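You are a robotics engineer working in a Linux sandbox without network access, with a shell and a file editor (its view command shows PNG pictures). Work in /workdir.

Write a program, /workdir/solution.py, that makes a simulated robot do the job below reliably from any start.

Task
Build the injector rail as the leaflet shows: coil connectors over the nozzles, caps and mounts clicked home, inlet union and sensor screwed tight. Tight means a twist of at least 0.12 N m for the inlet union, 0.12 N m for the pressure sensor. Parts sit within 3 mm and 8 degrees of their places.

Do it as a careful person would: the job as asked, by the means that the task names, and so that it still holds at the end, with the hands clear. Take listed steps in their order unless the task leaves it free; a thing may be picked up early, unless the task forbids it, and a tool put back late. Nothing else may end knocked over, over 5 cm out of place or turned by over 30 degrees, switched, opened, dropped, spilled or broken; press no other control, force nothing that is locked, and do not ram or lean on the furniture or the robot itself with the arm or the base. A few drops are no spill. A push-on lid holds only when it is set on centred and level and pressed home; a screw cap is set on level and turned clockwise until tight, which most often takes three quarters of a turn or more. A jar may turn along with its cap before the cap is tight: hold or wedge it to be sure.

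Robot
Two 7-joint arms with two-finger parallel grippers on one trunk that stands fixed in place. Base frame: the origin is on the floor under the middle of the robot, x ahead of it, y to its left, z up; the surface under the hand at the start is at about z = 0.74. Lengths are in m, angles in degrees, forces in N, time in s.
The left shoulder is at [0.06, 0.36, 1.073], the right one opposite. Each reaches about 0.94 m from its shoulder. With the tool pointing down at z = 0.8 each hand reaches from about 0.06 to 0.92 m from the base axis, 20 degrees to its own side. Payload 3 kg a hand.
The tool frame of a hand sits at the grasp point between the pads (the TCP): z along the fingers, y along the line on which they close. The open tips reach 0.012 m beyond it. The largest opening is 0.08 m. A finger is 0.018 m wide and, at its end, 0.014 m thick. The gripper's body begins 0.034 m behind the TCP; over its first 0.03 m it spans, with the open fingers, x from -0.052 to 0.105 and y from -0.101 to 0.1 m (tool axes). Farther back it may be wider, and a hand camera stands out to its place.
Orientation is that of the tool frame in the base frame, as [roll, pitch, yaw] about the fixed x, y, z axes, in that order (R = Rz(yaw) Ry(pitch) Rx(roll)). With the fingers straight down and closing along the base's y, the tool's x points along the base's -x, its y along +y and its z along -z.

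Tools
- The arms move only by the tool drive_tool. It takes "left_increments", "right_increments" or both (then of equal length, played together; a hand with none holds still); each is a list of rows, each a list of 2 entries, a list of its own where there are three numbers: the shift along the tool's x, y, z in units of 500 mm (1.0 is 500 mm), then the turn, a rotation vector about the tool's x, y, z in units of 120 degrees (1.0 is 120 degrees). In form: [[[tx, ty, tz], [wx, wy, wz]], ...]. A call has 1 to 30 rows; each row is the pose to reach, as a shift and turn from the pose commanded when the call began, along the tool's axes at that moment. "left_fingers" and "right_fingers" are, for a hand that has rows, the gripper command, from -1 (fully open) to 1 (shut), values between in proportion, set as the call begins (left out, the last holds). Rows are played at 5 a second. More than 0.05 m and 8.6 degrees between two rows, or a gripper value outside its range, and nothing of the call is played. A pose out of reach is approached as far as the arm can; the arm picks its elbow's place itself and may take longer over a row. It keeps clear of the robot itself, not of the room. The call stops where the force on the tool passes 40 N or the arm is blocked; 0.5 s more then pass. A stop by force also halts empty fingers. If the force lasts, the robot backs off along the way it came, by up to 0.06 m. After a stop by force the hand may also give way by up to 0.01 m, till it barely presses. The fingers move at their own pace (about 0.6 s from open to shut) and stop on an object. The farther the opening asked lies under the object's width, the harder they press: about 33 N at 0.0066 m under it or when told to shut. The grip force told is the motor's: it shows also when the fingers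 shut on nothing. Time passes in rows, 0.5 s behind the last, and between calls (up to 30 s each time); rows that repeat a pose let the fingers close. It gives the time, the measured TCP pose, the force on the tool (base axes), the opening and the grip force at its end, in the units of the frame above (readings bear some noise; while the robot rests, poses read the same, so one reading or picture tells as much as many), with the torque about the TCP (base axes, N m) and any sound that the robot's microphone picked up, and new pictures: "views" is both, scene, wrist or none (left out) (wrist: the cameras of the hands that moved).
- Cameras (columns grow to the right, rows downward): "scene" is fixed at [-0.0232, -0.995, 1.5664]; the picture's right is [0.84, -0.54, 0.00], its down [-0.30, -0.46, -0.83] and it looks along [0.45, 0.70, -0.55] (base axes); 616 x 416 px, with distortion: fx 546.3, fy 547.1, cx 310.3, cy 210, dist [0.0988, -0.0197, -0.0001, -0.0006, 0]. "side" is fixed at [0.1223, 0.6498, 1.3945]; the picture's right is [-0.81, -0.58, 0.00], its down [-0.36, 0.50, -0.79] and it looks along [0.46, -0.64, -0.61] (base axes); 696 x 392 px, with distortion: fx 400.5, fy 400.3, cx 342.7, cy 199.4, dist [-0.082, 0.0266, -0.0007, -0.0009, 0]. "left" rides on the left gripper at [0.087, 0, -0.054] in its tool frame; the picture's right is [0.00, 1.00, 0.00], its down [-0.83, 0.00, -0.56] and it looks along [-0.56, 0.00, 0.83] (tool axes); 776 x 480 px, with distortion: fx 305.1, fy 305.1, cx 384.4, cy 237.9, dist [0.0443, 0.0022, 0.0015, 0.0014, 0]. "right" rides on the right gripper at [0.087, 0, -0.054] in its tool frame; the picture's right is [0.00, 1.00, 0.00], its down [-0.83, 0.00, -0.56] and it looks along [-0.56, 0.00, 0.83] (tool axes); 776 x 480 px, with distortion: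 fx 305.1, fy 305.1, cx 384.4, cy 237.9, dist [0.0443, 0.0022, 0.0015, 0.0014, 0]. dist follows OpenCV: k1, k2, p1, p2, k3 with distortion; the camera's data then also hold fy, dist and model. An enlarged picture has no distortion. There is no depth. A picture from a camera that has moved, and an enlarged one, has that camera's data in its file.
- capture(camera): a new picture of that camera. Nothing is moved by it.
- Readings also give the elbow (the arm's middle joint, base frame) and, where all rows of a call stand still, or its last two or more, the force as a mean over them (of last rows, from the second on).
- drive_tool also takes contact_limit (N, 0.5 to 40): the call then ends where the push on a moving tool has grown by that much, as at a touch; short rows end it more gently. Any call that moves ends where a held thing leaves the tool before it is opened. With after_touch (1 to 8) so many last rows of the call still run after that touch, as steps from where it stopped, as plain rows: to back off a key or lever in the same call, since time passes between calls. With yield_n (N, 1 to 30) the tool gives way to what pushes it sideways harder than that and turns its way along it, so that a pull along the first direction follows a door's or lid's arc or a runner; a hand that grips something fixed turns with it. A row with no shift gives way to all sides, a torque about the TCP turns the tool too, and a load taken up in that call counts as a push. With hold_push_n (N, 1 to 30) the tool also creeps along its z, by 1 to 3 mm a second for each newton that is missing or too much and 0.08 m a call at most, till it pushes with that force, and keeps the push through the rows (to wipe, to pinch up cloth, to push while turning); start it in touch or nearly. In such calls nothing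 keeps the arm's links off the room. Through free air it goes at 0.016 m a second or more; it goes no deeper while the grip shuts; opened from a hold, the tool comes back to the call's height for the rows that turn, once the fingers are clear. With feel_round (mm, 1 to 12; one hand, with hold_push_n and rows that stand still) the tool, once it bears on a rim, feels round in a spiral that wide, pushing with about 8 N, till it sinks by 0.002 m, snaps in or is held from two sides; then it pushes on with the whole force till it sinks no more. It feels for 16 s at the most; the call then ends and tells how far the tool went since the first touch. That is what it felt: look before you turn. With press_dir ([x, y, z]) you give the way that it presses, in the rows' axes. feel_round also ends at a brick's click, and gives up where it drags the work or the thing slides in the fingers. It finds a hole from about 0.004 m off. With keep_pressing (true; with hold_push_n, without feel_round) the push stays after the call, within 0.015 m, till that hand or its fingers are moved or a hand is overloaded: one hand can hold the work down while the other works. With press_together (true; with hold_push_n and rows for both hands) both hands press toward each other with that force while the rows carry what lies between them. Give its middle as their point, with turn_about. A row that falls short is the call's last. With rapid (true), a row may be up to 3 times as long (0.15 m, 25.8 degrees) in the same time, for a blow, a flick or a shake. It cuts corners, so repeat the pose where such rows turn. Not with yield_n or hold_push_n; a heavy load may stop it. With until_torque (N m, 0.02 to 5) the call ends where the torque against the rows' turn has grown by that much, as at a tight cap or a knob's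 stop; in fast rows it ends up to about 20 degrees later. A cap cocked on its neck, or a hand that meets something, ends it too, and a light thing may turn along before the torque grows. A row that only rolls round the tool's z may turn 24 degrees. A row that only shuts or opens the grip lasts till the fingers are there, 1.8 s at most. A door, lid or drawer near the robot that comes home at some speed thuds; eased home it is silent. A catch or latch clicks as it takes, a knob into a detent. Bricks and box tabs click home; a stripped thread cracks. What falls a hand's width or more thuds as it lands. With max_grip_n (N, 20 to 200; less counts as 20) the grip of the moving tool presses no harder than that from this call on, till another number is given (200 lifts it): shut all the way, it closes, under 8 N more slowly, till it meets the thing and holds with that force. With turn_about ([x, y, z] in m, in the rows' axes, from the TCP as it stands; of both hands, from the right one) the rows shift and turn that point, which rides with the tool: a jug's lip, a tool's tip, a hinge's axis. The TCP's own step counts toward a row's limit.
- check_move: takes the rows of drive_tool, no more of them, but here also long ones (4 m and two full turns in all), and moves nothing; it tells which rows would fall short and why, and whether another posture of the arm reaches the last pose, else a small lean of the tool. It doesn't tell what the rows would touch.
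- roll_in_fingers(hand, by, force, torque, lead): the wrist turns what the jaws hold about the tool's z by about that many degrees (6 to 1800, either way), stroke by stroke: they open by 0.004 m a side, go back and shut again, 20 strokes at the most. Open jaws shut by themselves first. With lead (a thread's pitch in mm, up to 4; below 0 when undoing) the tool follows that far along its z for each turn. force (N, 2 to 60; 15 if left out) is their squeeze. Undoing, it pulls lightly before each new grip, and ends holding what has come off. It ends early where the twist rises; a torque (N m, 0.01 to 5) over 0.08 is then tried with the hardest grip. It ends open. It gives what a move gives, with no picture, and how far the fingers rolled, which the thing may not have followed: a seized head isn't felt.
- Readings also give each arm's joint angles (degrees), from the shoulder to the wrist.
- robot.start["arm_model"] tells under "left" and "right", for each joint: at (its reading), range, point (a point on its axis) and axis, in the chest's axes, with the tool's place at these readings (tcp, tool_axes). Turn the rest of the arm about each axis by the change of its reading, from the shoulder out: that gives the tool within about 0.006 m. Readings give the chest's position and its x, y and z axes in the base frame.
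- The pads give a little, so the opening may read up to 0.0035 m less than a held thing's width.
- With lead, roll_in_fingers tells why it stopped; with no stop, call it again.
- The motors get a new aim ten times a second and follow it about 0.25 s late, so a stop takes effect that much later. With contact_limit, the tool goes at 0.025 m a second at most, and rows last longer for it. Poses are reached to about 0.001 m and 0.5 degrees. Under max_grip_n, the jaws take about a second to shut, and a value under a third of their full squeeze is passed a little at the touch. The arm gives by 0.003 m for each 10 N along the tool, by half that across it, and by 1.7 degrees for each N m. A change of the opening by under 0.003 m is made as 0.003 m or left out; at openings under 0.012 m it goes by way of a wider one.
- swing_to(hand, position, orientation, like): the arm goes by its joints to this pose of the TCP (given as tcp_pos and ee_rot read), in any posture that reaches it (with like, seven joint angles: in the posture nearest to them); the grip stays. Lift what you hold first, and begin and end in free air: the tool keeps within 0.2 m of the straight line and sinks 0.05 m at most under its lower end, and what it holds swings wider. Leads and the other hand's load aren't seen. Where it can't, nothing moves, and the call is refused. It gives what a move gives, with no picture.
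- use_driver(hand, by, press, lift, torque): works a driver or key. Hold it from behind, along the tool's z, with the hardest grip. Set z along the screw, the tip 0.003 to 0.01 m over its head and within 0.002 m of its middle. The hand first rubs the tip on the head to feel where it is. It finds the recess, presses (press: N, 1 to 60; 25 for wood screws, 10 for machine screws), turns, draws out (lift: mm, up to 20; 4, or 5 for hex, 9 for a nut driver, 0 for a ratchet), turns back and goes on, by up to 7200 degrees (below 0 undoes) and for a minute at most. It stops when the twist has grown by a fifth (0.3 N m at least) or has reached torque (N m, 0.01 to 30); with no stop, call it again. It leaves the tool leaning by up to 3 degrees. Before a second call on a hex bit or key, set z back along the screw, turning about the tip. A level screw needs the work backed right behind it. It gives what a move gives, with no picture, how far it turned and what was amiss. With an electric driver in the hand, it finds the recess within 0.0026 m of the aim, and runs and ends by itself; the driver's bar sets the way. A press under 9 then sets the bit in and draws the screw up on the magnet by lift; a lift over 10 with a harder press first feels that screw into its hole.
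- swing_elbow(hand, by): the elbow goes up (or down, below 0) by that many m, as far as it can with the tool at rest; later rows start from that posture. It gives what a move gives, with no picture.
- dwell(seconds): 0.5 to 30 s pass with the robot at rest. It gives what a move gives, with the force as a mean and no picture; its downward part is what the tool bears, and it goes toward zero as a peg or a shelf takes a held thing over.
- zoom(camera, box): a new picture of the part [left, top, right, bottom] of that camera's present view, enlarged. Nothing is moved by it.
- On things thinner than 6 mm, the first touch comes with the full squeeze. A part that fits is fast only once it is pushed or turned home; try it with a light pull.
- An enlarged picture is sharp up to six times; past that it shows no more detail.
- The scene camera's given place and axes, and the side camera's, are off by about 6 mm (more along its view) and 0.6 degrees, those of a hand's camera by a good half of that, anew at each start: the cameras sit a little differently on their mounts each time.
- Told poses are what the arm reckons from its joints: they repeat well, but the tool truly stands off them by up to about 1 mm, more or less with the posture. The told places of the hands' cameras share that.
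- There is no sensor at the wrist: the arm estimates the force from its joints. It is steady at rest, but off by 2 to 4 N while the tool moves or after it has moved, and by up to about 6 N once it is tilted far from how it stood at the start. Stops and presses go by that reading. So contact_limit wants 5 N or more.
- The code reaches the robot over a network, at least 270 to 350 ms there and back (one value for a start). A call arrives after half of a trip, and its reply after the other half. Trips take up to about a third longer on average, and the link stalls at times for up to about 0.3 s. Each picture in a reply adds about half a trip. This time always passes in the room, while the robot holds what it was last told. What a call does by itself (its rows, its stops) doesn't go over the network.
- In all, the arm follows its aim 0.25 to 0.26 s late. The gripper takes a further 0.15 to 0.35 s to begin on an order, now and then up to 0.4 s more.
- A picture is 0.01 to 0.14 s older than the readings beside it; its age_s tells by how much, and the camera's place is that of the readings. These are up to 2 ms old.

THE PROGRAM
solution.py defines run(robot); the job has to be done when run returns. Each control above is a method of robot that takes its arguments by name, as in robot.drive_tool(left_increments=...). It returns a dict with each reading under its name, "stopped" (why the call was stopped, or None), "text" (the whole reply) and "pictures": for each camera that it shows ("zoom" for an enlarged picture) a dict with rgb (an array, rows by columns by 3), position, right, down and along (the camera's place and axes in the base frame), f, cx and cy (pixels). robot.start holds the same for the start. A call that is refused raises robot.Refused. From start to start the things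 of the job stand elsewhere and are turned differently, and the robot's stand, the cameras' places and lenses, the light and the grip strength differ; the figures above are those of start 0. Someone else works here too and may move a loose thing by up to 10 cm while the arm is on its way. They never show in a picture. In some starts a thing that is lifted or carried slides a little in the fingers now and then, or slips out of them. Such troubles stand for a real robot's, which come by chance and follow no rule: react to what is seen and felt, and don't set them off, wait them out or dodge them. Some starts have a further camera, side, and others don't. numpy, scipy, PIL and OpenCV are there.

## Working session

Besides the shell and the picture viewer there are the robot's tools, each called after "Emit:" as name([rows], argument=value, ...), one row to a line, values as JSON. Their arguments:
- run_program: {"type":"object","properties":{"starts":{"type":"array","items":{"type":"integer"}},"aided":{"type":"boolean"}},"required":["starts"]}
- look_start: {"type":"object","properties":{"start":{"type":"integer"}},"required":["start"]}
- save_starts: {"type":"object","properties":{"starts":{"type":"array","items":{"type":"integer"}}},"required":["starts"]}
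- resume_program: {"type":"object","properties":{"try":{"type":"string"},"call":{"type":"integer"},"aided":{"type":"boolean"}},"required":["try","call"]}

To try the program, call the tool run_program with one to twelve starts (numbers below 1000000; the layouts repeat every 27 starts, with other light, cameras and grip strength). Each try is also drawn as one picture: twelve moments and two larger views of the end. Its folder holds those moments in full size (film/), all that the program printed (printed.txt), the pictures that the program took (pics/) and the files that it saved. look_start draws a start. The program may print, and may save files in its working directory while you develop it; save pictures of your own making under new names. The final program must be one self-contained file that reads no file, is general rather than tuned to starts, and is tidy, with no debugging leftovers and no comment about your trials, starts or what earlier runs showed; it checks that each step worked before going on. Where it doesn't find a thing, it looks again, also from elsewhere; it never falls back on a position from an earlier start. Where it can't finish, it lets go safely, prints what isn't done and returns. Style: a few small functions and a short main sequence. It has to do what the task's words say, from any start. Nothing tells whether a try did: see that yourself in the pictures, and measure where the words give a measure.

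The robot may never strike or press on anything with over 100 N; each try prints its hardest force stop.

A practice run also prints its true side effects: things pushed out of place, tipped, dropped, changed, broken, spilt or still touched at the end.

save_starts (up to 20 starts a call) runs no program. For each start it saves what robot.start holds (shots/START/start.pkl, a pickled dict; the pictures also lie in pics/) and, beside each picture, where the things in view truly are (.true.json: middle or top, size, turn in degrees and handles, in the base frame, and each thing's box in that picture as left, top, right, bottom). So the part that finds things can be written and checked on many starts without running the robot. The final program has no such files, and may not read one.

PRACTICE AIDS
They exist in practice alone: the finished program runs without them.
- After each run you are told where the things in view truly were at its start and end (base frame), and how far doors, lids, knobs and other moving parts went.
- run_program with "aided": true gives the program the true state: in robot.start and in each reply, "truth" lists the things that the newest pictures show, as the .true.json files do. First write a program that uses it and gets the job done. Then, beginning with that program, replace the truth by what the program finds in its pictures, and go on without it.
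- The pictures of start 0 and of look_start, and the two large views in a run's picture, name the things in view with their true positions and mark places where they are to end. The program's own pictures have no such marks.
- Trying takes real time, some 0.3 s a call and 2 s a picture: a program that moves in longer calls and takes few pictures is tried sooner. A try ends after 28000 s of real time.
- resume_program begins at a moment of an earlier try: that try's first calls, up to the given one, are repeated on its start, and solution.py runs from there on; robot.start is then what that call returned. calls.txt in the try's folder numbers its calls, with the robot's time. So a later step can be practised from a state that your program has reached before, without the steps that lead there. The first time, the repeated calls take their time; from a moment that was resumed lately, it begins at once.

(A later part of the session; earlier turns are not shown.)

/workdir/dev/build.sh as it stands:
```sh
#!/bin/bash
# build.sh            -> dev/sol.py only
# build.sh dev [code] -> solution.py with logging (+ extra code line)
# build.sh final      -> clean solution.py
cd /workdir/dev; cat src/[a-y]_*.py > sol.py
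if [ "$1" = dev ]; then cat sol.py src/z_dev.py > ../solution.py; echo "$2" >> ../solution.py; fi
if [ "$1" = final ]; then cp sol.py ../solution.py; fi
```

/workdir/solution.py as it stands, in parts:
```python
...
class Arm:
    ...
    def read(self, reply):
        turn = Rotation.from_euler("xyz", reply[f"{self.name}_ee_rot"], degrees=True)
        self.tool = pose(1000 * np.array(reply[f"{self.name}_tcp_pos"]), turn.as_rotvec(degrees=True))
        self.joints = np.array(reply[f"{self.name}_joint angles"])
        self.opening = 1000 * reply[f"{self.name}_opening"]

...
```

Emit:
run_program(starts=[316,318,333,319], aided=true)

```text
start 316: the program ran to its end; ended at 1093 s after 494 calls; force stops 0; side effects: none; picture: runs/039_start316/film.png
truly, at the start (base frame, m): rail body middle [0.48, 0.081, 0.771], turned 62.0 degrees; plunger middle [0.749, -0.093, 0.757], turned -128.0 degrees; injector coil middle [0.647, 0.264, 0.754], turned -144.0 degrees; plunger middle [0.631, 0.046, 0.757], turned 123.0 degrees; injector coil middle [0.665, 0.117, 0.754], turned 147.0 degrees; plunger middle [0.671, -0.049, 0.757], turned 20.0 degrees; injector coil middle [0.563, 0.284, 0.754], turned 8.0 degrees; plunger middle [0.601, 0.047, 0.757], turned 152.0 degrees; injector coil middle [0.571, 0.353, 0.754], turned 68.0 degrees; rubber mount middle [0.694, -0.299, 0.75], turned 82.0 degrees; rubber mount middle [0.428, -0.118, 0.75], turned 65.0 degrees; inlet union middle [0.437, -0.339, 0.749], turned 67.0 degrees; pressure sensor middle [0.424, -0.23, 0.751], turned 76.0 degrees; coil cap middle [0.764, -0.036, 0.748], turned -68.0 degrees; coil cap middle [0.643, 0.472, 0.748], turned 134.0 degrees; coil cap middle [0.705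, 0.183, 0.748], turned 84.0 degrees
truly, at the end (base frame, m): rail body middle [0.488, 0.081, 0.771], turned 57.0 degrees; plunger middle [0.749, -0.093, 0.757], turned -128.0 degrees; injector coil middle [0.647, 0.264, 0.754], turned -144.0 degrees; plunger middle [0.631, 0.046, 0.757], turned 123.0 degrees; injector coil middle [0.665, 0.117, 0.754], turned 147.0 degrees; plunger middle [0.671, -0.049, 0.757], turned 20.0 degrees; injector coil middle [0.563, 0.284, 0.754], turned 8.0 degrees; plunger middle [0.601, 0.047, 0.757], turned 152.0 degrees; injector coil middle [0.571, 0.353, 0.754], turned 68.0 degrees; rubber mount middle [0.694, -0.299, 0.75], turned 82.0 degrees; rubber mount middle [0.428, -0.118, 0.75], turned 65.0 degrees; inlet union middle [0.444, -0.006, 0.781], turned -79.0 degrees; pressure sensor middle [0.55, 0.154, 0.781], turned 11.0 degrees; coil cap middle [0.764, -0.036, 0.748], turned -68.0 degrees; coil cap middle [0.643, 0.472, 0.748], turned 134.0 degrees; coil cap middle [0.705, 0.183, 0.748], turned 84.0 degrees
[492] The rail is built.
[493] END real 1234 cpu 121

start 318: the program ran to its end; ended at 882 s after 374 calls; force stops 0; side effects: none; picture: runs/039_start318/film.png
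truly, at the start (base frame, m): rail body middle [0.459, 0.021, 0.771], turned -175.0 degrees; plunger middle [0.681, 0.169, 0.757], turned 31.0 degrees; injector coil middle [0.612, 0.355, 0.754], turned -109.0 degrees; plunger middle [0.725, 0.024, 0.757], turned 63.0 degrees; injector coil middle [0.643, 0.067, 0.754], turned 63.0 degrees; plunger middle [0.364, -0.181, 0.757], turned 149.0 degrees; injector coil middle [0.435, 0.284, 0.754], turned -58.0 degrees; plunger middle [0.385, -0.126, 0.757], turned 141.0 degrees; injector coil middle [0.589, 0.18, 0.754], turned 87.0 degrees; rubber mount middle [0.477, -0.093, 0.75], turned -151.0 degrees; rubber mount middle [0.616, -0.333, 0.75], turned 22.0 degrees; inlet union middle [0.646, -0.008, 0.749], turned -129.0 degrees; pressure sensor middle [0.539, -0.352, 0.751], turned -93.0 degrees; coil cap middle [0.495, 0.372, 0.748], turned -12.0 degrees; coil cap middle [0.608, 0.258, 0.748], turned -115.0 degrees; coil cap middle [0.708, 0.307, 0.748], turned 164.0 degrees
truly, at the end (base frame, m): rail body middle [0.46, 0.046, 0.771], turned 173.0 degrees; plunger middle [0.681, 0.169, 0.757], turned 31.0 degrees; injector coil middle [0.612, 0.355, 0.754], turned -109.0 degrees; plunger middle [0.725, 0.024, 0.757], turned 63.0 degrees; injector coil middle [0.643, 0.067, 0.754], turned 63.0 degrees; plunger middle [0.364, -0.181, 0.757], turned 149.0 degrees; injector coil middle [0.435, 0.284, 0.754], turned -58.0 degrees; plunger middle [0.385, -0.126, 0.757], turned 141.0 degrees; injector coil middle [0.589, 0.18, 0.754], turned 87.0 degrees; rubber mount middle [0.477, -0.093, 0.75], turned -151.0 degrees; rubber mount middle [0.616, -0.333, 0.75], turned 22.0 degrees; inlet union middle [0.557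, 0.045, 0.781], turned -111.0 degrees; pressure sensor middle [0.366, 0.069, 0.781], turned -21.0 degrees; coil cap middle [0.495, 0.372, 0.748], turned -12.0 degrees; coil cap middle [0.608, 0.258, 0.748], turned -115.0 degrees; coil cap middle [0.708, 0.307, 0.748], turned 164.0 degrees
[84] Setback: the inlet union slipped out of the left hand.
[198] Setback: the rail has moved.
[209] Setback: the right hand did not get hold of the pressure sensor.
[373] The rail is built.
[374] END real 988 cpu 83

start 333: the program ran to its end; ended at 1038 s after 436 calls; force stops 0; side effects: none; picture: runs/039_start333/film.png
truly, at the start (base frame, m): rail body middle [0.768, -0.015, 0.771], turned 25.0 degrees; plunger middle [0.449, -0.251, 0.757], turned 128.0 degrees; injector coil middle [0.829, 0.174, 0.754], turned -89.0 degrees; plunger middle [0.666, -0.446, 0.757], turned 68.0 degrees; injector coil middle [0.668, 0.265, 0.754], turned -4.0 degrees; plunger middle [0.615, -0.076, 0.757], turned -127.0 degrees; injector coil middle [0.792, 0.116, 0.754], turned 50.0 degrees; plunger middle [0.673, -0.147, 0.757], turned -32.0 degrees; injector coil middle [0.477, 0.42, 0.754], turned 79.0 degrees; rubber mount middle [0.793, -0.232, 0.75], turned -121.0 degrees; rubber mount middle [0.615, -0.157, 0.75], turned -137.0 degrees; inlet union middle [0.793, -0.33, 0.749], turned -179.0 degrees; pressure sensor middle [0.418, -0.152, 0.751], turned -42.0 degrees; coil cap middle [0.601, 0.115, 0.748], turned 149.0 degrees; coil cap middle [0.548, -0.05, 0.748], turned -20.0 degrees; coil cap middle [0.81, 0.44, 0.748], turned -174.0 degrees
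truly, at the end (base frame, m): rail body middle [0.726, -0.028, 0.771], turned 60.0 degrees; plunger middle [0.449, -0.251, 0.757], turned 128.0 degrees; injector coil middle [0.829, 0.174, 0.754], turned -89.0 degrees; plunger middle [0.666, -0.446, 0.757], turned 68.0 degrees; injector coil middle [0.668, 0.265, 0.754], turned -4.0 degrees; plunger middle [0.47, 0.0, 0.757], turned -97.0 degrees; injector coil middle [0.792, 0.116, 0.754], turned 50.0 degrees; plunger middle [0.531, 0.06, 0.757], turned -14.0 degrees; injector coil middle [0.477, 0.42, 0.754], turned 79.0 degrees; rubber mount middle [0.793, -0.232, 0.75], turned -121.0 degrees; rubber mount middle [0.615, -0.157, 0.75], turned -137.0 degrees; inlet union middle [0.688, -0.117, 0.781], turned -75.0 degrees; pressure sensor middle [0.783, 0.05, 0.781], turned 16.0 degrees; coil cap middle [0.601, 0.115, 0.748], turned 149.0 degrees; coil cap middle [0.548, -0.05, 0.748], turned -20.0 degrees; coil cap middle [0.81, 0.44, 0.748], turned -174.0 degrees
[245] Setback: the rail has moved.
[434] The rail is built.
[435] END real 1175 cpu 158

start 319: the program ran to its end; ended at 1092 s after 468 calls; force stops 0; side effects: none; picture: runs/039_start319/film.png
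truly, at the start (base frame, m): rail body middle [0.638, -0.104, 0.771], turned 95.0 degrees; plunger middle [0.487, -0.003, 0.757], turned 64.0 degrees; injector coil middle [0.627, 0.149, 0.754], turned -21.0 degrees; plunger middle [0.579, -0.495, 0.757], turned 107.0 degrees; injector coil middle [0.659, 0.338, 0.754], turned 107.0 degrees; plunger middle [0.468, -0.255, 0.757], turned -43.0 degrees; injector coil middle [0.519, 0.127, 0.754], turned -94.0 degrees; plunger middle [0.422, -0.163, 0.757], turned 57.0 degrees; injector coil middle [0.601, 0.283, 0.754], turned -65.0 degrees; rubber mount middle [0.436, -0.307, 0.75], turned -57.0 degrees; rubber mount middle [0.394, -0.403, 0.75], turned 139.0 degrees; inlet union middle [0.51, -0.166, 0.749], turned -164.0 degrees; pressure sensor middle [0.747, -0.042, 0.751], turned -105.0 degrees; coil cap middle [0.538, 0.028, 0.748], turned -99.0 degrees; coil cap middle [0.717, 0.145, 0.748], turned -107.0 degrees; coil cap middle [0.706, 0.093, 0.748], turned 8.0 degrees
truly, at the end (base frame, m): rail body middle [0.644, -0.1, 0.771], turned 91.0 degrees; plunger middle [0.487, -0.003, 0.757], turned 64.0 degrees; injector coil middle [0.627, 0.149, 0.754], turned -21.0 degrees; plunger middle [0.579, -0.495, 0.757], turned 107.0 degrees; injector coil middle [0.659, 0.338, 0.754], turned 107.0 degrees; plunger middle [0.468, -0.255, 0.757], turned -43.0 degrees; injector coil middle [0.519, 0.127, 0.754], turned -94.0 degrees; plunger middle [0.422, -0.163, 0.757], turned 57.0 degrees; injector coil middle [0.601, 0.283, 0.754], turned -65.0 degrees; rubber mount middle [0.436, -0.307, 0.75], turned -57.0 degrees; rubber mount middle [0.394, -0.403, 0.75], turned 139.0 degrees; inlet union middle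 [0.656, -0.196, 0.781], turned 32.0 degrees; pressure sensor middle [0.654, -0.004, 0.781], turned 156.0 degrees; coil cap middle [0.538, 0.028, 0.748], turned -99.0 degrees; coil cap middle [0.717, 0.145, 0.748], turned -107.0 degrees; coil cap middle [0.706, 0.093, 0.748], turned 8.0 degrees
[466] The rail is built.
[467] END real 1203 cpu 123
```

```bash
cd /workdir/runs; for d in 039_*; do echo $d; grep XX $d/log.txt | tr -s ' '| cut -d' ' -f4-; done
```

```text
039_start316
i -20/-2/0z40 -20/19/0 -20/39/0 -20/58/1 -20/78/0 T17/94/0 T4/94/1 -8/95/1z40 -8/94/1 -7/94/1 -8/94/1 -8/94/1 -8/94/1 -8/94/1 T3/94/1 -8/94/2 || 94/2
i -8/94/2 -8/94/2 -8/94/2 -8/94/2 -8/94/2 -8/94/2 -8/94/2 T2/94/2 || 94/3
p -20/20/0 -20/41/0 -20/61/0 -20/81/0 -19/99/0 T11/100/0 T2/100/0 T7/99/1 T7/99/0 || 100/0
039_start318
i -20/21/0 -20/41/0 -20/61/0 -20/81/0 -20/101/0 -19/121/0 -20/138/1 T8/144/1 T2/145/3 T3/144/6 T2/144/8 || 144/11
p -20/19/0 -20/38/0 -20/56/0 -20/74/0 T15/90/0 -8/97/0 -8/103/0 -8/102/0 -7/102/0 -8/102/0 T5/102/0 T7/102/0 -8/103/0 -8/102/0 T6/102/0 || 102/0
039_start319
i -19/19/0 -20/40/0 -20/60/0 -20/80/0 -20/100/0 -20/110/0z39 -20/109/0z40 T17/125/0 T2/127/0 -8/127/1 -7/128/1z41 -8/128/1 -8/128/1z41 -8/128/1z41 -8/127/1 -8/127/1 || 126/1
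i -8/126/1z41 T4/126/1 -8/126/1 -8/126/1 -8/126/1 T5/127/2 || 127/3
p -20/20/0 -20/40/0 -20/58/0 T3/61/0 -8/71/-1 -8/78/0 -8/86/0 -8/95/-1 -8/102/-1 -7/107/0 T6/113/0 T1/114/0 T2/114/0 || 115/0
039_start333
i -20/21/-1 -20/41/-1 -20/60/-1 -20/80/-1 -19/99/-1 -19/115/1 T2/115/3 T4/115/7 T1/115/8 T1/115/9 || 115/12
p -20/20/0 T13/32/1 -8/41/0 -8/48/1 -8/57/0 -8/65/0 -8/73/0 -8/81/0 -8/88/1 -8/98/0 T7/104/0 T4/108/0 -7/114/0 -8/121/0 T1/120/0 || 120/1
```

```bash
cd /workdir/dev
./build.sh dev; python -c "import ast;ast.parse(open('/workdir/solution.py').read())"; tail -3 ../solution.py
```

```text
    except _Stop: pass
    print('END',f"real {time.time()-_S['t0']:.0f} cpu {time.process_time():.0f}")
```

Emit:
run_program(starts=[336,337,338,339,340,341,342,343,344,345,346,347])

```text
start 336: the program ran to its end; ended at 1438 s after 611 calls; force stops 0; side effects: none; picture: runs/040_start336/film.png
truly, at the start (base frame, m): rail body middle [0.525, -0.033, 0.771], turned 79.0 degrees; plunger middle [0.585, -0.333, 0.757], turned 35.0 degrees; injector coil middle [0.69, 0.163, 0.754], turned 53.0 degrees; plunger middle [0.755, -0.1, 0.757], turned -12.0 degrees; injector coil middle [0.592, 0.341, 0.754], turned -164.0 degrees; plunger middle [0.632, -0.059, 0.757], turned -44.0 degrees; injector coil middle [0.498, 0.252, 0.754], turned -98.0 degrees; plunger middle [0.693, -0.128, 0.757], turned 56.0 degrees; injector coil middle [0.823, 0.262, 0.754], turned -121.0 degrees; rubber mount middle [0.558, -0.246, 0.75], turned -103.0 degrees; rubber mount middle [0.639, -0.103, 0.75], turned -141.0 degrees; inlet union middle [0.5, -0.35, 0.749], turned 96.0 degrees; pressure sensor middle [0.719, 0.028, 0.751], turned 92.0 degrees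; coil cap middle [0.803, -0.003, 0.748], turned 64.0 degrees; coil cap middle [0.768, 0.166, 0.748], turned -96.0 degrees; coil cap middle [0.632, 0.147, 0.748], turned -59.0 degrees
truly, at the end (base frame, m): rail body middle [0.525, -0.033, 0.771], turned 75.0 degrees; plunger middle [0.523, -0.086, 0.79], turned 49.0 degrees; injector coil middle [0.538, -0.054, 0.781], turned 75.0 degrees; plunger middle [0.55, 0.013, 0.79], turned -26.0 degrees; injector coil middle [0.53, -0.087, 0.781], turned 76.0 degrees; plunger middle [0.532, -0.053, 0.79], turned -30.0 degrees; injector coil middle [0.547, -0.02, 0.781], turned 75.0 degrees; plunger middle [0.541, -0.019, 0.79], turned 55.0 degrees; injector coil middle [0.556, 0.012, 0.781], turned 76.0 degrees; rubber mount middle [0.475, -0.084, 0.763], turned -14.0 degrees; rubber mount middle [0.507, 0.036, 0.763], turned -31.0 degrees; inlet union middle [0.512, -0.129, 0.781], turned -30.0 degrees; pressure sensor middle [0.561, 0.057, 0.781], turned 24.0 degrees; coil cap middle [0.55, 0.014, 0.803], turned 20.0 degrees; coil cap middle [0.532, -0.052, 0.803], turned -156.0 degrees; coil cap middle [0.524, -0.085, 0.803], turned -61.0 degrees
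[181] Setback: the inlet union cannot be put in as it is held.
[274] Setback: the right hand did not get hold of the pressure sensor.
[609] The rail is built.
[610] END real 1976 cpu 203

start 337: the program ran to its end; ended at 1631 s after 663 calls; force stops 0; side effects: none; picture: runs/040_start337/film.png
truly, at the start (base frame, m): rail body middle [0.619, 0.058, 0.771], turned -92.0 degrees; plunger middle [0.68, -0.225, 0.757], turned -162.0 degrees; injector coil middle [0.49, 0.052, 0.754], turned -32.0 degrees; plunger middle [0.594, -0.09, 0.757], turned 175.0 degrees; injector coil middle [0.709, 0.19, 0.754], turned -17.0 degrees; plunger middle [0.663, -0.134, 0.757], turned -116.0 degrees; injector coil middle [0.606, 0.267, 0.754], turned -145.0 degrees; plunger middle [0.666, -0.173, 0.757], turned -108.0 degrees; injector coil middle [0.718, 0.355, 0.754], turned -111.0 degrees; rubber mount middle [0.425, -0.347, 0.75], turned -120.0 degrees; rubber mount middle [0.726, -0.292, 0.75], turned 117.0 degrees; inlet union middle [0.749, -0.088, 0.749], turned 105.0 degrees; pressure sensor middle [0.707, -0.145, 0.751], turned 23.0 degrees; coil cap middle [0.532, -0.031, 0.748], turned 142.0 degrees; coil cap middle [0.394, 0.193, 0.748], turned 80.0 degrees; coil cap middle [0.717, 0.29, 0.748], turned 106.0 degrees
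truly, at the end (base frame, m): rail body middle [0.624, 0.058, 0.771], turned -92.0 degrees; plunger middle [0.614, 0.109, 0.79], turned 167.0 degrees; injector coil middle [0.606, 0.041, 0.781], turned -92.0 degrees; plunger middle [0.613, 0.075, 0.79], turned 175.0 degrees; injector coil middle [0.609, 0.109, 0.781], turned -92.0 degrees; plunger middle [0.61, 0.007, 0.79], turned -86.0 degrees; injector coil middle [0.607, 0.075, 0.781], turned -92.0 degrees; plunger middle [0.612, 0.041, 0.79], turned -127.0 degrees; injector coil middle [0.605, 0.007, 0.781], turned -92.0 degrees; rubber mount middle [0.657, -0.006, 0.763], turned -14.0 degrees; rubber mount middle [0.662, 0.118, 0.763], turned 9.0 degrees; inlet union middle [0.616, 0.154, 0.781], turned -45.0 degrees; pressure sensor middle [0.609, -0.038, 0.781], turned 23.0 degrees; coil cap middle [0.61, 0.007, 0.803], turned 53.0 degrees; coil cap middle [0.612, 0.041, 0.803], turned 80.0 degrees; coil cap middle [0.613, 0.075, 0.803], turned 26.0 degrees
[661] The rail is built.
[662] END real 2256 cpu 220

start 338: the program ran to its end; ended at 1645 s after 706 calls; force stops 0; side effects: none; picture: runs/040_start338/film.png
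truly, at the start (base frame, m): rail body middle [0.724, 0.01, 0.771], turned -94.0 degrees; plunger middle [0.821, -0.042, 0.757], turned -122.0 degrees; injector coil middle [0.601, 0.275, 0.754], turned -13.0 degrees; plunger middle [0.593, -0.091, 0.757], turned 16.0 degrees; injector coil middle [0.845, 0.179, 0.754], turned -38.0 degrees; plunger middle [0.467, -0.171, 0.757], turned -18.0 degrees; injector coil middle [0.594, 0.417, 0.754], turned 161.0 degrees; plunger middle [0.871, -0.235, 0.757], turned 0.0 degrees; injector coil middle [0.649, 0.336, 0.754], turned -157.0 degrees; rubber mount middle [0.628, -0.408, 0.75], turned 159.0 degrees; rubber mount middle [0.59, -0.219, 0.75], turned 85.0 degrees; inlet union middle [0.566, 0.08, 0.749], turned 89.0 degrees; pressure sensor middle [0.573, -0.001, 0.751], turned -135.0 degrees; coil cap middle [0.802, 0.325, 0.748], turned 105.0 degrees; coil cap middle [0.697, 0.174, 0.748], turned 165.0 degrees; coil cap middle [0.503, 0.085, 0.748], turned 12.0 degrees
truly, at the end (base frame, m): rail body middle [0.729, 0.008, 0.771], turned -94.0 degrees; plunger middle [0.716, -0.009, 0.79], turned -109.0 degrees; injector coil middle [0.715, 0.059, 0.781], turned -94.0 degrees; plunger middle [0.721, 0.059, 0.79], turned -29.0 degrees; injector coil middle [0.711, -0.009, 0.781], turned -93.0 degrees; plunger middle [0.719, 0.025, 0.79], turned 8.0 degrees; injector coil middle [0.713, 0.026, 0.781], turned -93.0 degrees; plunger middle [0.714, -0.042, 0.79], turned 11.0 degrees; injector coil middle [0.709, -0.042, 0.781], turned -93.0 degrees; rubber mount middle [0.768, 0.067, 0.763], turned -153.0 degrees; rubber mount middle [0.76, -0.057, 0.763], turned -15.0 degrees; inlet union middle [0.724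, 0.104, 0.781], turned -49.0 degrees; pressure sensor middle [0.711, -0.088, 0.781], turned 147.0 degrees; coil cap middle [0.716, -0.009, 0.803], turned 101.0 degrees; coil cap middle [0.721, 0.059, 0.803], turned 101.0 degrees; coil cap middle [0.718, 0.025, 0.803], turned 9.0 degrees
[134] Setback: the rubber mount slipped out of the right hand.
[704] The rail is built.
[705] END real 2197 cpu 248

start 339: the program ran to its end; ended at 1865 s after 749 calls; force stops 0; side effects: none; picture: runs/040_start339/film.png
truly, at the start (base frame, m): rail body middle [0.647, -0.098, 0.771], turned 22.0 degrees; plunger middle [0.721, -0.473, 0.757], turned 143.0 degrees; injector coil middle [0.641, 0.122, 0.754], turned -131.0 degrees; plunger middle [0.474, -0.126, 0.757], turned -50.0 degrees; injector coil middle [0.497, 0.359, 0.754], turned 58.0 degrees; plunger middle [0.769, -0.296, 0.757], turned 136.0 degrees; injector coil middle [0.462, 0.065, 0.754], turned 127.0 degrees; plunger middle [0.447, -0.392, 0.757], turned 41.0 degrees; injector coil middle [0.455, 0.136, 0.754], turned -31.0 degrees; rubber mount middle [0.474, -0.232, 0.75], turned -101.0 degrees; rubber mount middle [0.701, -0.283, 0.75], turned 110.0 degrees; inlet union middle [0.656, 0.056, 0.749], turned 37.0 degrees; pressure sensor middle [0.409, -0.147, 0.751], turned 128.0 degrees; coil cap middle [0.631, 0.336, 0.748], turned 73.0 degrees; coil cap middle [0.731, 0.096, 0.748], turned 106.0 degrees; coil cap middle [0.646, 0.217, 0.748], turned 120.0 degrees
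truly, at the end (base frame, m): rail body middle [0.628, -0.11, 0.771], turned 28.0 degrees; injector coil middle [0.652, -0.117, 0.781], turned 28.0 degrees; plunger middle [0.588, -0.144, 0.79], turned -113.0 degrees; injector coil middle [0.682, -0.101, 0.781], turned 28.0 degrees; plunger middle [0.679, -0.096, 0.79], turned 130.0 degrees; injector coil middle [0.591, -0.149, 0.781], turned 27.0 degrees; injector coil middle [0.621, -0.133, 0.781], turned 28.0 degrees; rubber mount middle [0.557, -0.108, 0.763], turned -60.0 degrees; rubber mount middle [0.666, -0.049, 0.763], turned -78.0 degrees; inlet union middle [0.549, -0.165, 0.781], turned 73.0 degrees; pressure sensor middle [0.718, -0.075, 0.781], turned -2.0 degrees; coil cap middle [0.618, -0.128, 0.803], turned 69.0 degrees; coil cap middle [0.648, -0.112, 0.803], turned -45.0 degrees; coil cap middle [0.678, -0.096, 0.803], turned -152.0 degrees; coil cap middle [0.588, -0.144, 0.803], turned 102.0 degrees; parts plate middle [0.575, -0.335, 0.747], turned -90.0 degrees
[492] Setback: the coil slipped out of the left hand.
[498] Setback: the coil is not where it was.
[506] Setback: the coil is not where it was.
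[515] Setback: the coil is not where it was.
[523] Setback: the coil is not where it was.
[629] Setback: the cap slipped out of the left hand.
[748] The rail is built.
[749] END real 2450 cpu 267

start 340: the program ran to its end; ended at 1489 s after 619 calls; force stops 0; side effects: none; picture: runs/040_start340/film.png
truly, at the start (base frame, m): rail body middle [0.661, 0.04, 0.771], turned -90.0 degrees; plunger middle [0.571, -0.001, 0.757], turned 120.0 degrees; injector coil middle [0.567, 0.163, 0.754], turned 20.0 degrees; plunger middle [0.503, 0.067, 0.757], turned -150.0 degrees; injector coil middle [0.622, 0.369, 0.754], turned 75.0 degrees; plunger middle [0.747, 0.154, 0.757], turned 106.0 degrees; injector coil middle [0.509, 0.123, 0.754], turned -16.0 degrees; plunger middle [0.735, -0.046, 0.757], turned -174.0 degrees; injector coil middle [0.523, 0.433, 0.754], turned 99.0 degrees; rubber mount middle [0.524, -0.044, 0.75], turned 72.0 degrees; rubber mount middle [0.719, -0.164, 0.75], turned -142.0 degrees; inlet union middle [0.486, -0.168, 0.749], turned -81.0 degrees; pressure sensor middle [0.753, -0.277, 0.751], turned 95.0 degrees; coil cap middle [0.559, 0.039, 0.748], turned -144.0 degrees; coil cap middle [0.64, 0.436, 0.748], turned 27.0 degrees; coil cap middle [0.804, 0.344, 0.748], turned 43.0 degrees
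truly, at the end (base frame, m): rail body middle [0.665, 0.034, 0.771], turned -93.0 degrees; plunger middle [0.652, 0.018, 0.79], turned 89.0 degrees; injector coil middle [0.645, -0.016, 0.781], turned -92.0 degrees; plunger middle [0.657, 0.086, 0.79], turned -170.0 degrees; injector coil middle [0.649, 0.053, 0.781], turned -94.0 degrees; plunger middle [0.654, 0.052, 0.79], turned 102.0 degrees; injector coil middle [0.651, 0.087, 0.781], turned -94.0 degrees; plunger middle [0.65, -0.016, 0.79], turned -112.0 degrees; injector coil middle [0.647, 0.018, 0.781], turned -94.0 degrees; rubber mount middle [0.697, -0.03, 0.763], turned -4.0 degrees; rubber mount middle [0.704, 0.094, 0.763], turned -2.0 degrees; inlet union middle [0.659, 0.131, 0.781], turned -48.0 degrees; pressure sensor middle [0.648, -0.061, 0.781], turned 29.0 degrees; coil cap middle [0.652, 0.018, 0.803], turned 137.0 degrees; coil cap middle [0.656, 0.086, 0.803], turned 21.0 degrees; coil cap middle [0.65, -0.016, 0.803], turned 50.0 degrees
[525] Setback: the cap slipped out of the left hand.
[617] The rail is built.
[618] END real 1972 cpu 158

start 341: the program ran to its end; ended at 3170 s after 1427 calls; force stops 0; side effects: none; picture: runs/040_start341/film.png
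truly, at the start (base frame, m): rail body middle [0.512, -0.101, 0.771], turned 122.0 degrees; plunger middle [0.712, -0.335, 0.757], turned -146.0 degrees; injector coil middle [0.697, -0.178, 0.754], turned 41.0 degrees; plunger middle [0.69, -0.487, 0.757], turned -119.0 degrees; injector coil middle [0.679, 0.17, 0.754], turned -135.0 degrees; plunger middle [0.478, -0.378, 0.757], turned -150.0 degrees; injector coil middle [0.625, 0.295, 0.754], turned 29.0 degrees; plunger middle [0.724, -0.307, 0.757], turned 23.0 degrees; injector coil middle [0.741, 0.013, 0.754], turned -89.0 degrees; rubber mount middle [0.663, -0.354, 0.75], turned -97.0 degrees; rubber mount middle [0.775, -0.325, 0.75], turned 120.0 degrees; inlet union middle [0.499, -0.471, 0.749], turned -97.0 degrees; pressure sensor middle [0.674, -0.091, 0.751], turned -87.0 degrees; coil cap middle [0.492, 0.198, 0.748], turned 23.0 degrees; coil cap middle [0.412, 0.242, 0.748], turned 142.0 degrees; coil cap middle [0.67, 0.1, 0.748], turned 78.0 degrees
truly, at the end (base frame, m): rail body middle [0.518, -0.092, 0.771], turned 116.0 degrees; plunger middle [0.536, -0.103, 0.79], turned -147.0 degrees; injector coil middle [0.556, -0.13, 0.781], turned 115.0 degrees; plunger middle [0.55, -0.133, 0.79], turned -51.0 degrees; injector coil middle [0.527, -0.069, 0.781], turned 115.0 degrees; plunger middle [0.507, -0.041, 0.79], turned -153.0 degrees; injector coil middle [0.542, -0.1, 0.781], turned 115.0 degrees; plunger middle [0.521, -0.072, 0.79], turned 40.0 degrees; injector coil middle [0.432, 0.07, 0.755], turned 4.0 degrees; rubber mount middle [0.513, -0.163, 0.763], turned 29.0 degrees; rubber mount middle [0.459, -0.051, 0.763], turned 15.0 degrees; inlet union middle [0.57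, -0.173, 0.781], turned 40.0 degrees; pressure sensor middle [0.487, 0.0, 0.781], turned -9.0 degrees; coil cap middle [0.492, 0.198, 0.748], turned 23.0 degrees; coil cap middle [0.412, 0.242, 0.748], turned 142.0 degrees; coil cap middle [0.67, 0.1, 0.748], turned 78.0 degrees
[619] Setback: the coil slipped out of the right hand.
[770] Setback: the coil is not where it was.
[912] Setback: the coil is not where it was.
[1052] Setback: the coil is not where it was.
[1189] Setback: the coil is not where it was.
[1426] Stopped: the coil could not be fitted. Not done: coil, cap, cap, cap, cap
[1427] END real 3685 cpu 717

start 342: the program ran to its end; ended at 713 s after 284 calls; force stops 0; side effects: none; picture: runs/040_start342/film.png
truly, at the start (base frame, m): rail body middle [0.678, -0.062, 0.771], turned -173.0 degrees; plunger middle [0.7, -0.462, 0.757], turned -88.0 degrees; injector coil middle [0.654, 0.06, 0.754], turned -164.0 degrees; plunger middle [0.508, -0.312, 0.757], turned 149.0 degrees; injector coil middle [0.582, 0.092, 0.754], turned 81.0 degrees; plunger middle [0.647, -0.168, 0.757], turned 104.0 degrees; injector coil middle [0.679, 0.199, 0.754], turned 144.0 degrees; plunger middle [0.521, -0.2, 0.757], turned 31.0 degrees; injector coil middle [0.565, 0.348, 0.754], turned 143.0 degrees; rubber mount middle [0.763, -0.167, 0.75], turned -172.0 degrees; rubber mount middle [0.804, -0.233, 0.75], turned -77.0 degrees; inlet union middle [0.782, -0.313, 0.749], turned -27.0 degrees; pressure sensor middle [0.442, -0.232, 0.751], turned 156.0 degrees; coil cap middle [0.572, 0.248, 0.748], turned -40.0 degrees; coil cap middle [0.761, 0.087, 0.748], turned 104.0 degrees; coil cap middle [0.71, 0.265, 0.748], turned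 -172.0 degrees
truly, at the end (base frame, m): rail body middle [0.696, -0.046, 0.771], turned -165.0 degrees; plunger middle [0.7, -0.462, 0.757], turned -88.0 degrees; injector coil middle [0.654, 0.06, 0.754], turned -164.0 degrees; plunger middle [0.508, -0.312, 0.757], turned 149.0 degrees; injector coil middle [0.582, 0.092, 0.754], turned 81.0 degrees; plunger middle [0.647, -0.168, 0.757], turned 104.0 degrees; injector coil middle [0.679, 0.199, 0.754], turned 144.0 degrees; plunger middle [0.521, -0.2, 0.757], turned 31.0 degrees; injector coil middle [0.565, 0.348, 0.754], turned 143.0 degrees; rubber mount middle [0.765, -0.065, 0.763], turned 122.0 degrees; rubber mount middle [0.645, -0.096, 0.763], turned -57.0 degrees; inlet union middle [0.786, -0.011, 0.781], turned 59.0 degrees; pressure sensor middle [0.442, -0.232, 0.751], turned 156.0 degrees; coil cap middle [0.572, 0.248, 0.748], turned -40.0 degrees; coil cap middle [0.761, 0.087, 0.748], turned 104.0 degrees; coil cap middle [0.71, 0.265, 0.748], turned -172.0 degrees
[262] Setback: the inlet union slipped out of the right hand.
[273] Setback: the rail has moved.
[274] Setback: the seat of the inlet union is out of reach.
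[275] Setback: the seat of the inlet union is out of reach.
[276] Setback: the seat of the inlet union is out of reach.
[277] Setback: the seat of the inlet union is out of reach.
[278] Setback: the seat of the inlet union is out of reach.
[279] Setback: the seat of the inlet union is out of reach.
[280] Setback: the seat of the inlet union is out of reach.
[281] Setback: the seat of the inlet union is out of reach.
[282] Setback: the seat of the inlet union is out of reach.
[282] Stopped: the inlet union could not be fitted. Not done: inlet union, pressure sensor, plunger, plunger, plunger, plunger, coil, coil, coil, coil, cap, cap, cap, cap
[283] END real 975 cpu 91

start 343: the program ran to its end; ended at 1557 s after 652 calls; force stops 1, the hardest at 40 N; side effects: none; picture: runs/040_start343/film.png
truly, at the start (base frame, m): rail body middle [0.48, 0.081, 0.771], turned 62.0 degrees; plunger middle [0.749, -0.094, 0.757], turned -128.0 degrees; injector coil middle [0.647, 0.264, 0.754], turned -144.0 degrees; plunger middle [0.631, 0.046, 0.757], turned 123.0 degrees; injector coil middle [0.665, 0.116, 0.754], turned 147.0 degrees; plunger middle [0.671, -0.049, 0.757], turned 20.0 degrees; injector coil middle [0.563, 0.284, 0.754], turned 8.0 degrees; plunger middle [0.601, 0.047, 0.757], turned 152.0 degrees; injector coil middle [0.571, 0.353, 0.754], turned 68.0 degrees; rubber mount middle [0.694, -0.299, 0.75], turned 82.0 degrees; rubber mount middle [0.428, -0.118, 0.75], turned 65.0 degrees; inlet union middle [0.437, -0.339, 0.749], turned 67.0 degrees; pressure sensor middle [0.424, -0.23, 0.751], turned 76.0 degrees; coil cap middle [0.764, -0.036, 0.748], turned -68.0 degrees; coil cap middle [0.643, 0.472, 0.748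], turned 134.0 degrees; coil cap middle [0.705, 0.183, 0.748], turned 84.0 degrees
truly, at the end (base frame, m): rail body middle [0.485, 0.082, 0.771], turned 58.0 degrees; plunger middle [0.522, 0.119, 0.79], turned -68.0 degrees; injector coil middle [0.509, 0.087, 0.781], turned 58.0 degrees; plunger middle [0.486, 0.061, 0.79], turned 60.0 degrees; injector coil middle [0.472, 0.029, 0.781], turned 58.0 degrees; plunger middle [0.504, 0.09, 0.79], turned 4.0 degrees; injector coil middle [0.527, 0.116, 0.781], turned 59.0 degrees; plunger middle [0.467, 0.032, 0.79], turned 166.0 degrees; injector coil middle [0.49, 0.058, 0.781], turned 58.0 degrees; rubber mount middle [0.422, 0.048, 0.763], turned -112.0 degrees; rubber mount middle [0.487, 0.153, 0.763], turned -31.0 degrees; inlet union middle [0.444, -0.006, 0.781], turned -78.0 degrees; pressure sensor middle [0.545, 0.157, 0.781], turned 12.0 degrees; coil cap middle [0.521, 0.119, 0.803], turned -139.0 degrees; coil cap middle [0.467, 0.032, 0.803], turned 98.0 degrees; coil cap middle [0.503, 0.09, 0.803], turned -19.0 degrees
[114] Setback: the rubber mount slipped out of the right hand.
[548] Setback: the coil slipped out of the left hand.
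[650] The rail is built.
[651] END real 2084 cpu 198

start 344: the program ran to its end; ended at 1853 s after 765 calls; force stops 0; side effects: none; picture: runs/040_start344/film.png
truly, at the start (base frame, m): rail body middle [0.743, 0.065, 0.771], turned -89.0 degrees; plunger middle [0.441, -0.116, 0.757], turned 86.0 degrees; injector coil middle [0.866, 0.025, 0.754], turned 166.0 degrees; plunger middle [0.501, 0.045, 0.757], turned 91.0 degrees; injector coil middle [0.557, 0.513, 0.754], turned 63.0 degrees; plunger middle [0.554, -0.036, 0.757], turned 133.0 degrees; injector coil middle [0.516, 0.096, 0.754], turned -132.0 degrees; plunger middle [0.824, -0.367, 0.757], turned 22.0 degrees; injector coil middle [0.538, 0.162, 0.754], turned -101.0 degrees; rubber mount middle [0.632, -0.067, 0.75], turned -12.0 degrees; rubber mount middle [0.795, -0.283, 0.75], turned -150.0 degrees; inlet union middle [0.578, 0.018, 0.749], turned 23.0 degrees; pressure sensor middle [0.771, -0.141, 0.751], turned 68.0 degrees; coil cap middle [0.833, 0.358, 0.748], turned 80.0 degrees; coil cap middle [0.589, 0.244, 0.748], turned 162.0 degrees; coil cap middle [0.596, 0.371, 0.748], turned -18.0 degrees
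truly, at the end (base frame, m): rail body middle [0.731, 0.055, 0.771], turned -105.0 degrees; injector coil middle [0.701, 0.011, 0.781], turned -104.0 degrees; plunger middle [0.733, 0.107, 0.79], turned 79.0 degrees; injector coil middle [0.71, 0.043, 0.781], turned -104.0 degrees; plunger middle [0.724, 0.074, 0.79], turned 137.0 degrees; injector coil middle [0.718, 0.075, 0.781], turned -105.0 degrees; plunger middle [0.706, 0.009, 0.79], turned 56.0 degrees; injector coil middle [0.727, 0.108, 0.781], turned -105.0 degrees; rubber mount middle [0.781, 0.106, 0.763], turned -14.0 degrees; rubber mount middle [0.749, -0.014, 0.763], turned -33.0 degrees; inlet union middle [0.744, 0.151, 0.781], turned -59.0 degrees; pressure sensor middle [0.695, -0.035, 0.781], turned 38.0 degrees; coil cap middle [0.707, 0.009, 0.803], turned 78.0 degrees; coil cap middle [0.733, 0.107, 0.803], turned 162.0 degrees; coil cap middle [0.724, 0.074, 0.803], turned -18.0 degrees; coil cap middle [0.715, 0.042, 0.803], turned -127.0 degrees
[559] Setback: the coil slipped out of the left hand.
[594] Setback: the coil is not where it was.
[605] Setback: the coil is not where it was.
[762] The rail is built.
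[763] END real 2220 cpu 188

start 345: the program ran to its end; ended at 1398 s after 581 calls; force stops 0; side effects: none; picture: runs/040_start345/film.png
truly, at the start (base frame, m): rail body middle [0.459, 0.021, 0.771], turned -175.0 degrees; plunger middle [0.681, 0.169, 0.757], turned 31.0 degrees; injector coil middle [0.612, 0.355, 0.754], turned -109.0 degrees; plunger middle [0.725, 0.024, 0.757], turned 63.0 degrees; injector coil middle [0.643, 0.067, 0.754], turned 63.0 degrees; plunger middle [0.365, -0.181, 0.757], turned 149.0 degrees; injector coil middle [0.434, 0.284, 0.754], turned -58.0 degrees; plunger middle [0.385, -0.126, 0.757], turned 141.0 degrees; injector coil middle [0.589, 0.181, 0.754], turned 87.0 degrees; rubber mount middle [0.477, -0.092, 0.75], turned -151.0 degrees; rubber mount middle [0.616, -0.333, 0.75], turned 22.0 degrees; inlet union middle [0.646, -0.008, 0.749], turned -129.0 degrees; pressure sensor middle [0.539, -0.352, 0.751], turned -93.0 degrees; coil cap middle [0.495, 0.372, 0.748], turned -12.0 degrees; coil cap middle [0.608, 0.258, 0.748], turned -115.0 degrees; coil cap middle [0.708, 0.307, 0.748], turned 164.0 degrees
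truly, at the end (base frame, m): rail body middle [0.458, 0.025, 0.771], turned -177.0 degrees; plunger middle [0.508, 0.04, 0.79], turned 18.0 degrees; injector coil middle [0.44, 0.041, 0.781], turned -177.0 degrees; plunger middle [0.474, 0.038, 0.79], turned 62.0 degrees; injector coil middle [0.474, 0.043, 0.781], turned -177.0 degrees; plunger middle [0.406, 0.034, 0.79], turned 137.0 degrees; injector coil middle [0.407, 0.039, 0.781], turned -177.0 degrees; plunger middle [0.441, 0.035, 0.79], turned 153.0 degrees; injector coil middle [0.508, 0.045, 0.781], turned -176.0 degrees; rubber mount middle [0.522, -0.007, 0.763], turned -86.0 degrees; rubber mount middle [0.398, -0.014, 0.763], turned -101.0 degrees; inlet union middle [0.553, 0.042, 0.781], turned -102.0 degrees; pressure sensor middle [0.362, 0.031, 0.781], turned -19.0 degrees; coil cap middle [0.474, 0.037, 0.803], turned -41.0 degrees; coil cap middle [0.508, 0.039, 0.803], turned -129.0 degrees; coil cap middle [0.44, 0.036, 0.803], turned 139.0 degrees
[580] The rail is built.
[581] END real 1793 cpu 147

start 346: the program ran to its end; ended at 1648 s after 638 calls; force stops 1, the hardest at 40 N; side effects: none; picture: runs/040_start346/film.png
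truly, at the start (base frame, m): rail body middle [0.638, -0.104, 0.771], turned 95.0 degrees; plunger middle [0.487, -0.003, 0.757], turned 64.0 degrees; injector coil middle [0.627, 0.149, 0.754], turned -21.0 degrees; plunger middle [0.579, -0.495, 0.757], turned 107.0 degrees; injector coil middle [0.659, 0.338, 0.754], turned 107.0 degrees; plunger middle [0.468, -0.255, 0.757], turned -43.0 degrees; injector coil middle [0.519, 0.127, 0.754], turned -94.0 degrees; plunger middle [0.422, -0.163, 0.757], turned 57.0 degrees; injector coil middle [0.601, 0.283, 0.754], turned -65.0 degrees; rubber mount middle [0.436, -0.307, 0.75], turned -57.0 degrees; rubber mount middle [0.394, -0.403, 0.75], turned 139.0 degrees; inlet union middle [0.51, -0.166, 0.749], turned -164.0 degrees; pressure sensor middle [0.747, -0.042, 0.751], turned -105.0 degrees; coil cap middle [0.538, 0.028, 0.748], turned -99.0 degrees; coil cap middle [0.717, 0.145, 0.748], turned -107.0 degrees; coil cap middle [0.706, 0.093, 0.748], turned 8.0 degrees
truly, at the end (base frame, m): rail body middle [0.645, -0.105, 0.771], turned 96.0 degrees; plunger middle [0.651, -0.052, 0.79], turned 65.0 degrees; injector coil middle [0.66, -0.086, 0.781], turned 97.0 degrees; plunger middle [0.661, -0.155, 0.79], turned 111.0 degrees; injector coil middle [0.664, -0.121, 0.781], turned 96.0 degrees; plunger middle [0.658, -0.121, 0.79], turned -40.0 degrees; injector coil middle [0.667, -0.155, 0.781], turned 96.0 degrees; plunger middle [0.655, -0.087, 0.79], turned 65.0 degrees; injector coil middle [0.657, -0.052, 0.781], turned 95.0 degrees; rubber mount middle [0.616, -0.17, 0.763], turned -159.0 degrees; rubber mount middle [0.603, -0.047, 0.763], turned -12.0 degrees; inlet union middle [0.666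, -0.199, 0.781], turned 34.0 degrees; pressure sensor middle [0.647, -0.008, 0.781], turned 157.0 degrees; coil cap middle [0.661, -0.154, 0.803], turned -118.0 degrees; coil cap middle [0.654, -0.087, 0.803], turned -176.0 degrees; coil cap middle [0.651, -0.053, 0.803], turned -76.0 degrees
[127] Setback: the right hand did not get hold of the inlet union.
[636] The rail is built.
[637] END real 2168 cpu 202

start 347: the program ran to its end; ended at 1384 s after 558 calls; force stops 0; side effects: none; picture: runs/040_start347/film.png
truly, at the start (base frame, m): rail body middle [0.626, 0.143, 0.771], turned 93.0 degrees; plunger middle [0.724, -0.184, 0.757], turned 11.0 degrees; injector coil middle [0.521, 0.342, 0.754], turned -78.0 degrees; plunger middle [0.752, -0.096, 0.757], turned -21.0 degrees; injector coil middle [0.662, 0.466, 0.754], turned -9.0 degrees; plunger middle [0.821, 0.193, 0.757], turned 149.0 degrees; injector coil middle [0.503, 0.232, 0.754], turned -14.0 degrees; plunger middle [0.572, -0.273, 0.757], turned -70.0 degrees; injector coil middle [0.768, 0.497, 0.754], turned -5.0 degrees; rubber mount middle [0.457, -0.098, 0.75], turned 34.0 degrees; rubber mount middle [0.484, 0.137, 0.75], turned 76.0 degrees; inlet union middle [0.504, 0.006, 0.749], turned 145.0 degrees; pressure sensor middle [0.704, -0.252, 0.751], turned 75.0 degrees; coil cap middle [0.638, 0.684, 0.748], turned -130.0 degrees; coil cap middle [0.674, 0.579, 0.748], turned 14.0 degrees; coil cap middle [0.647, 0.38, 0.748], turned -29.0 degrees
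truly, at the end (base frame, m): rail body middle [0.632, 0.143, 0.771], turned 90.0 degrees; plunger middle [0.643, 0.16, 0.79], turned 56.0 degrees; injector coil middle [0.65, 0.092, 0.781], turned 90.0 degrees; plunger middle [0.643, 0.194, 0.79], turned 25.0 degrees; injector coil middle [0.649, 0.159, 0.781], turned 91.0 degrees; plunger middle [0.644, 0.126, 0.79], turned 133.0 degrees; injector coil middle [0.65, 0.125, 0.781], turned 90.0 degrees; plunger middle [0.644, 0.092, 0.79], turned -41.0 degrees; injector coil middle [0.649, 0.194, 0.781], turned 90.0 degrees; rubber mount middle [0.596, 0.204, 0.763], turned -16.0 degrees; rubber mount middle [0.597, 0.08, 0.763], turned 15.0 degrees; inlet union middle [0.644, 0.047, 0.781], turned -91.0 degrees; pressure sensor middle [0.643, 0.239, 0.781], turned 46.0 degrees; coil cap middle [0.643, 0.194, 0.803], turned -145.0 degrees; coil cap middle [0.643, 0.16, 0.803], turned 16.0 degrees; coil cap middle [0.644, 0.092, 0.803], turned -26.0 degrees
[557] The rail is built.
[558] END real 1752 cpu 135
```

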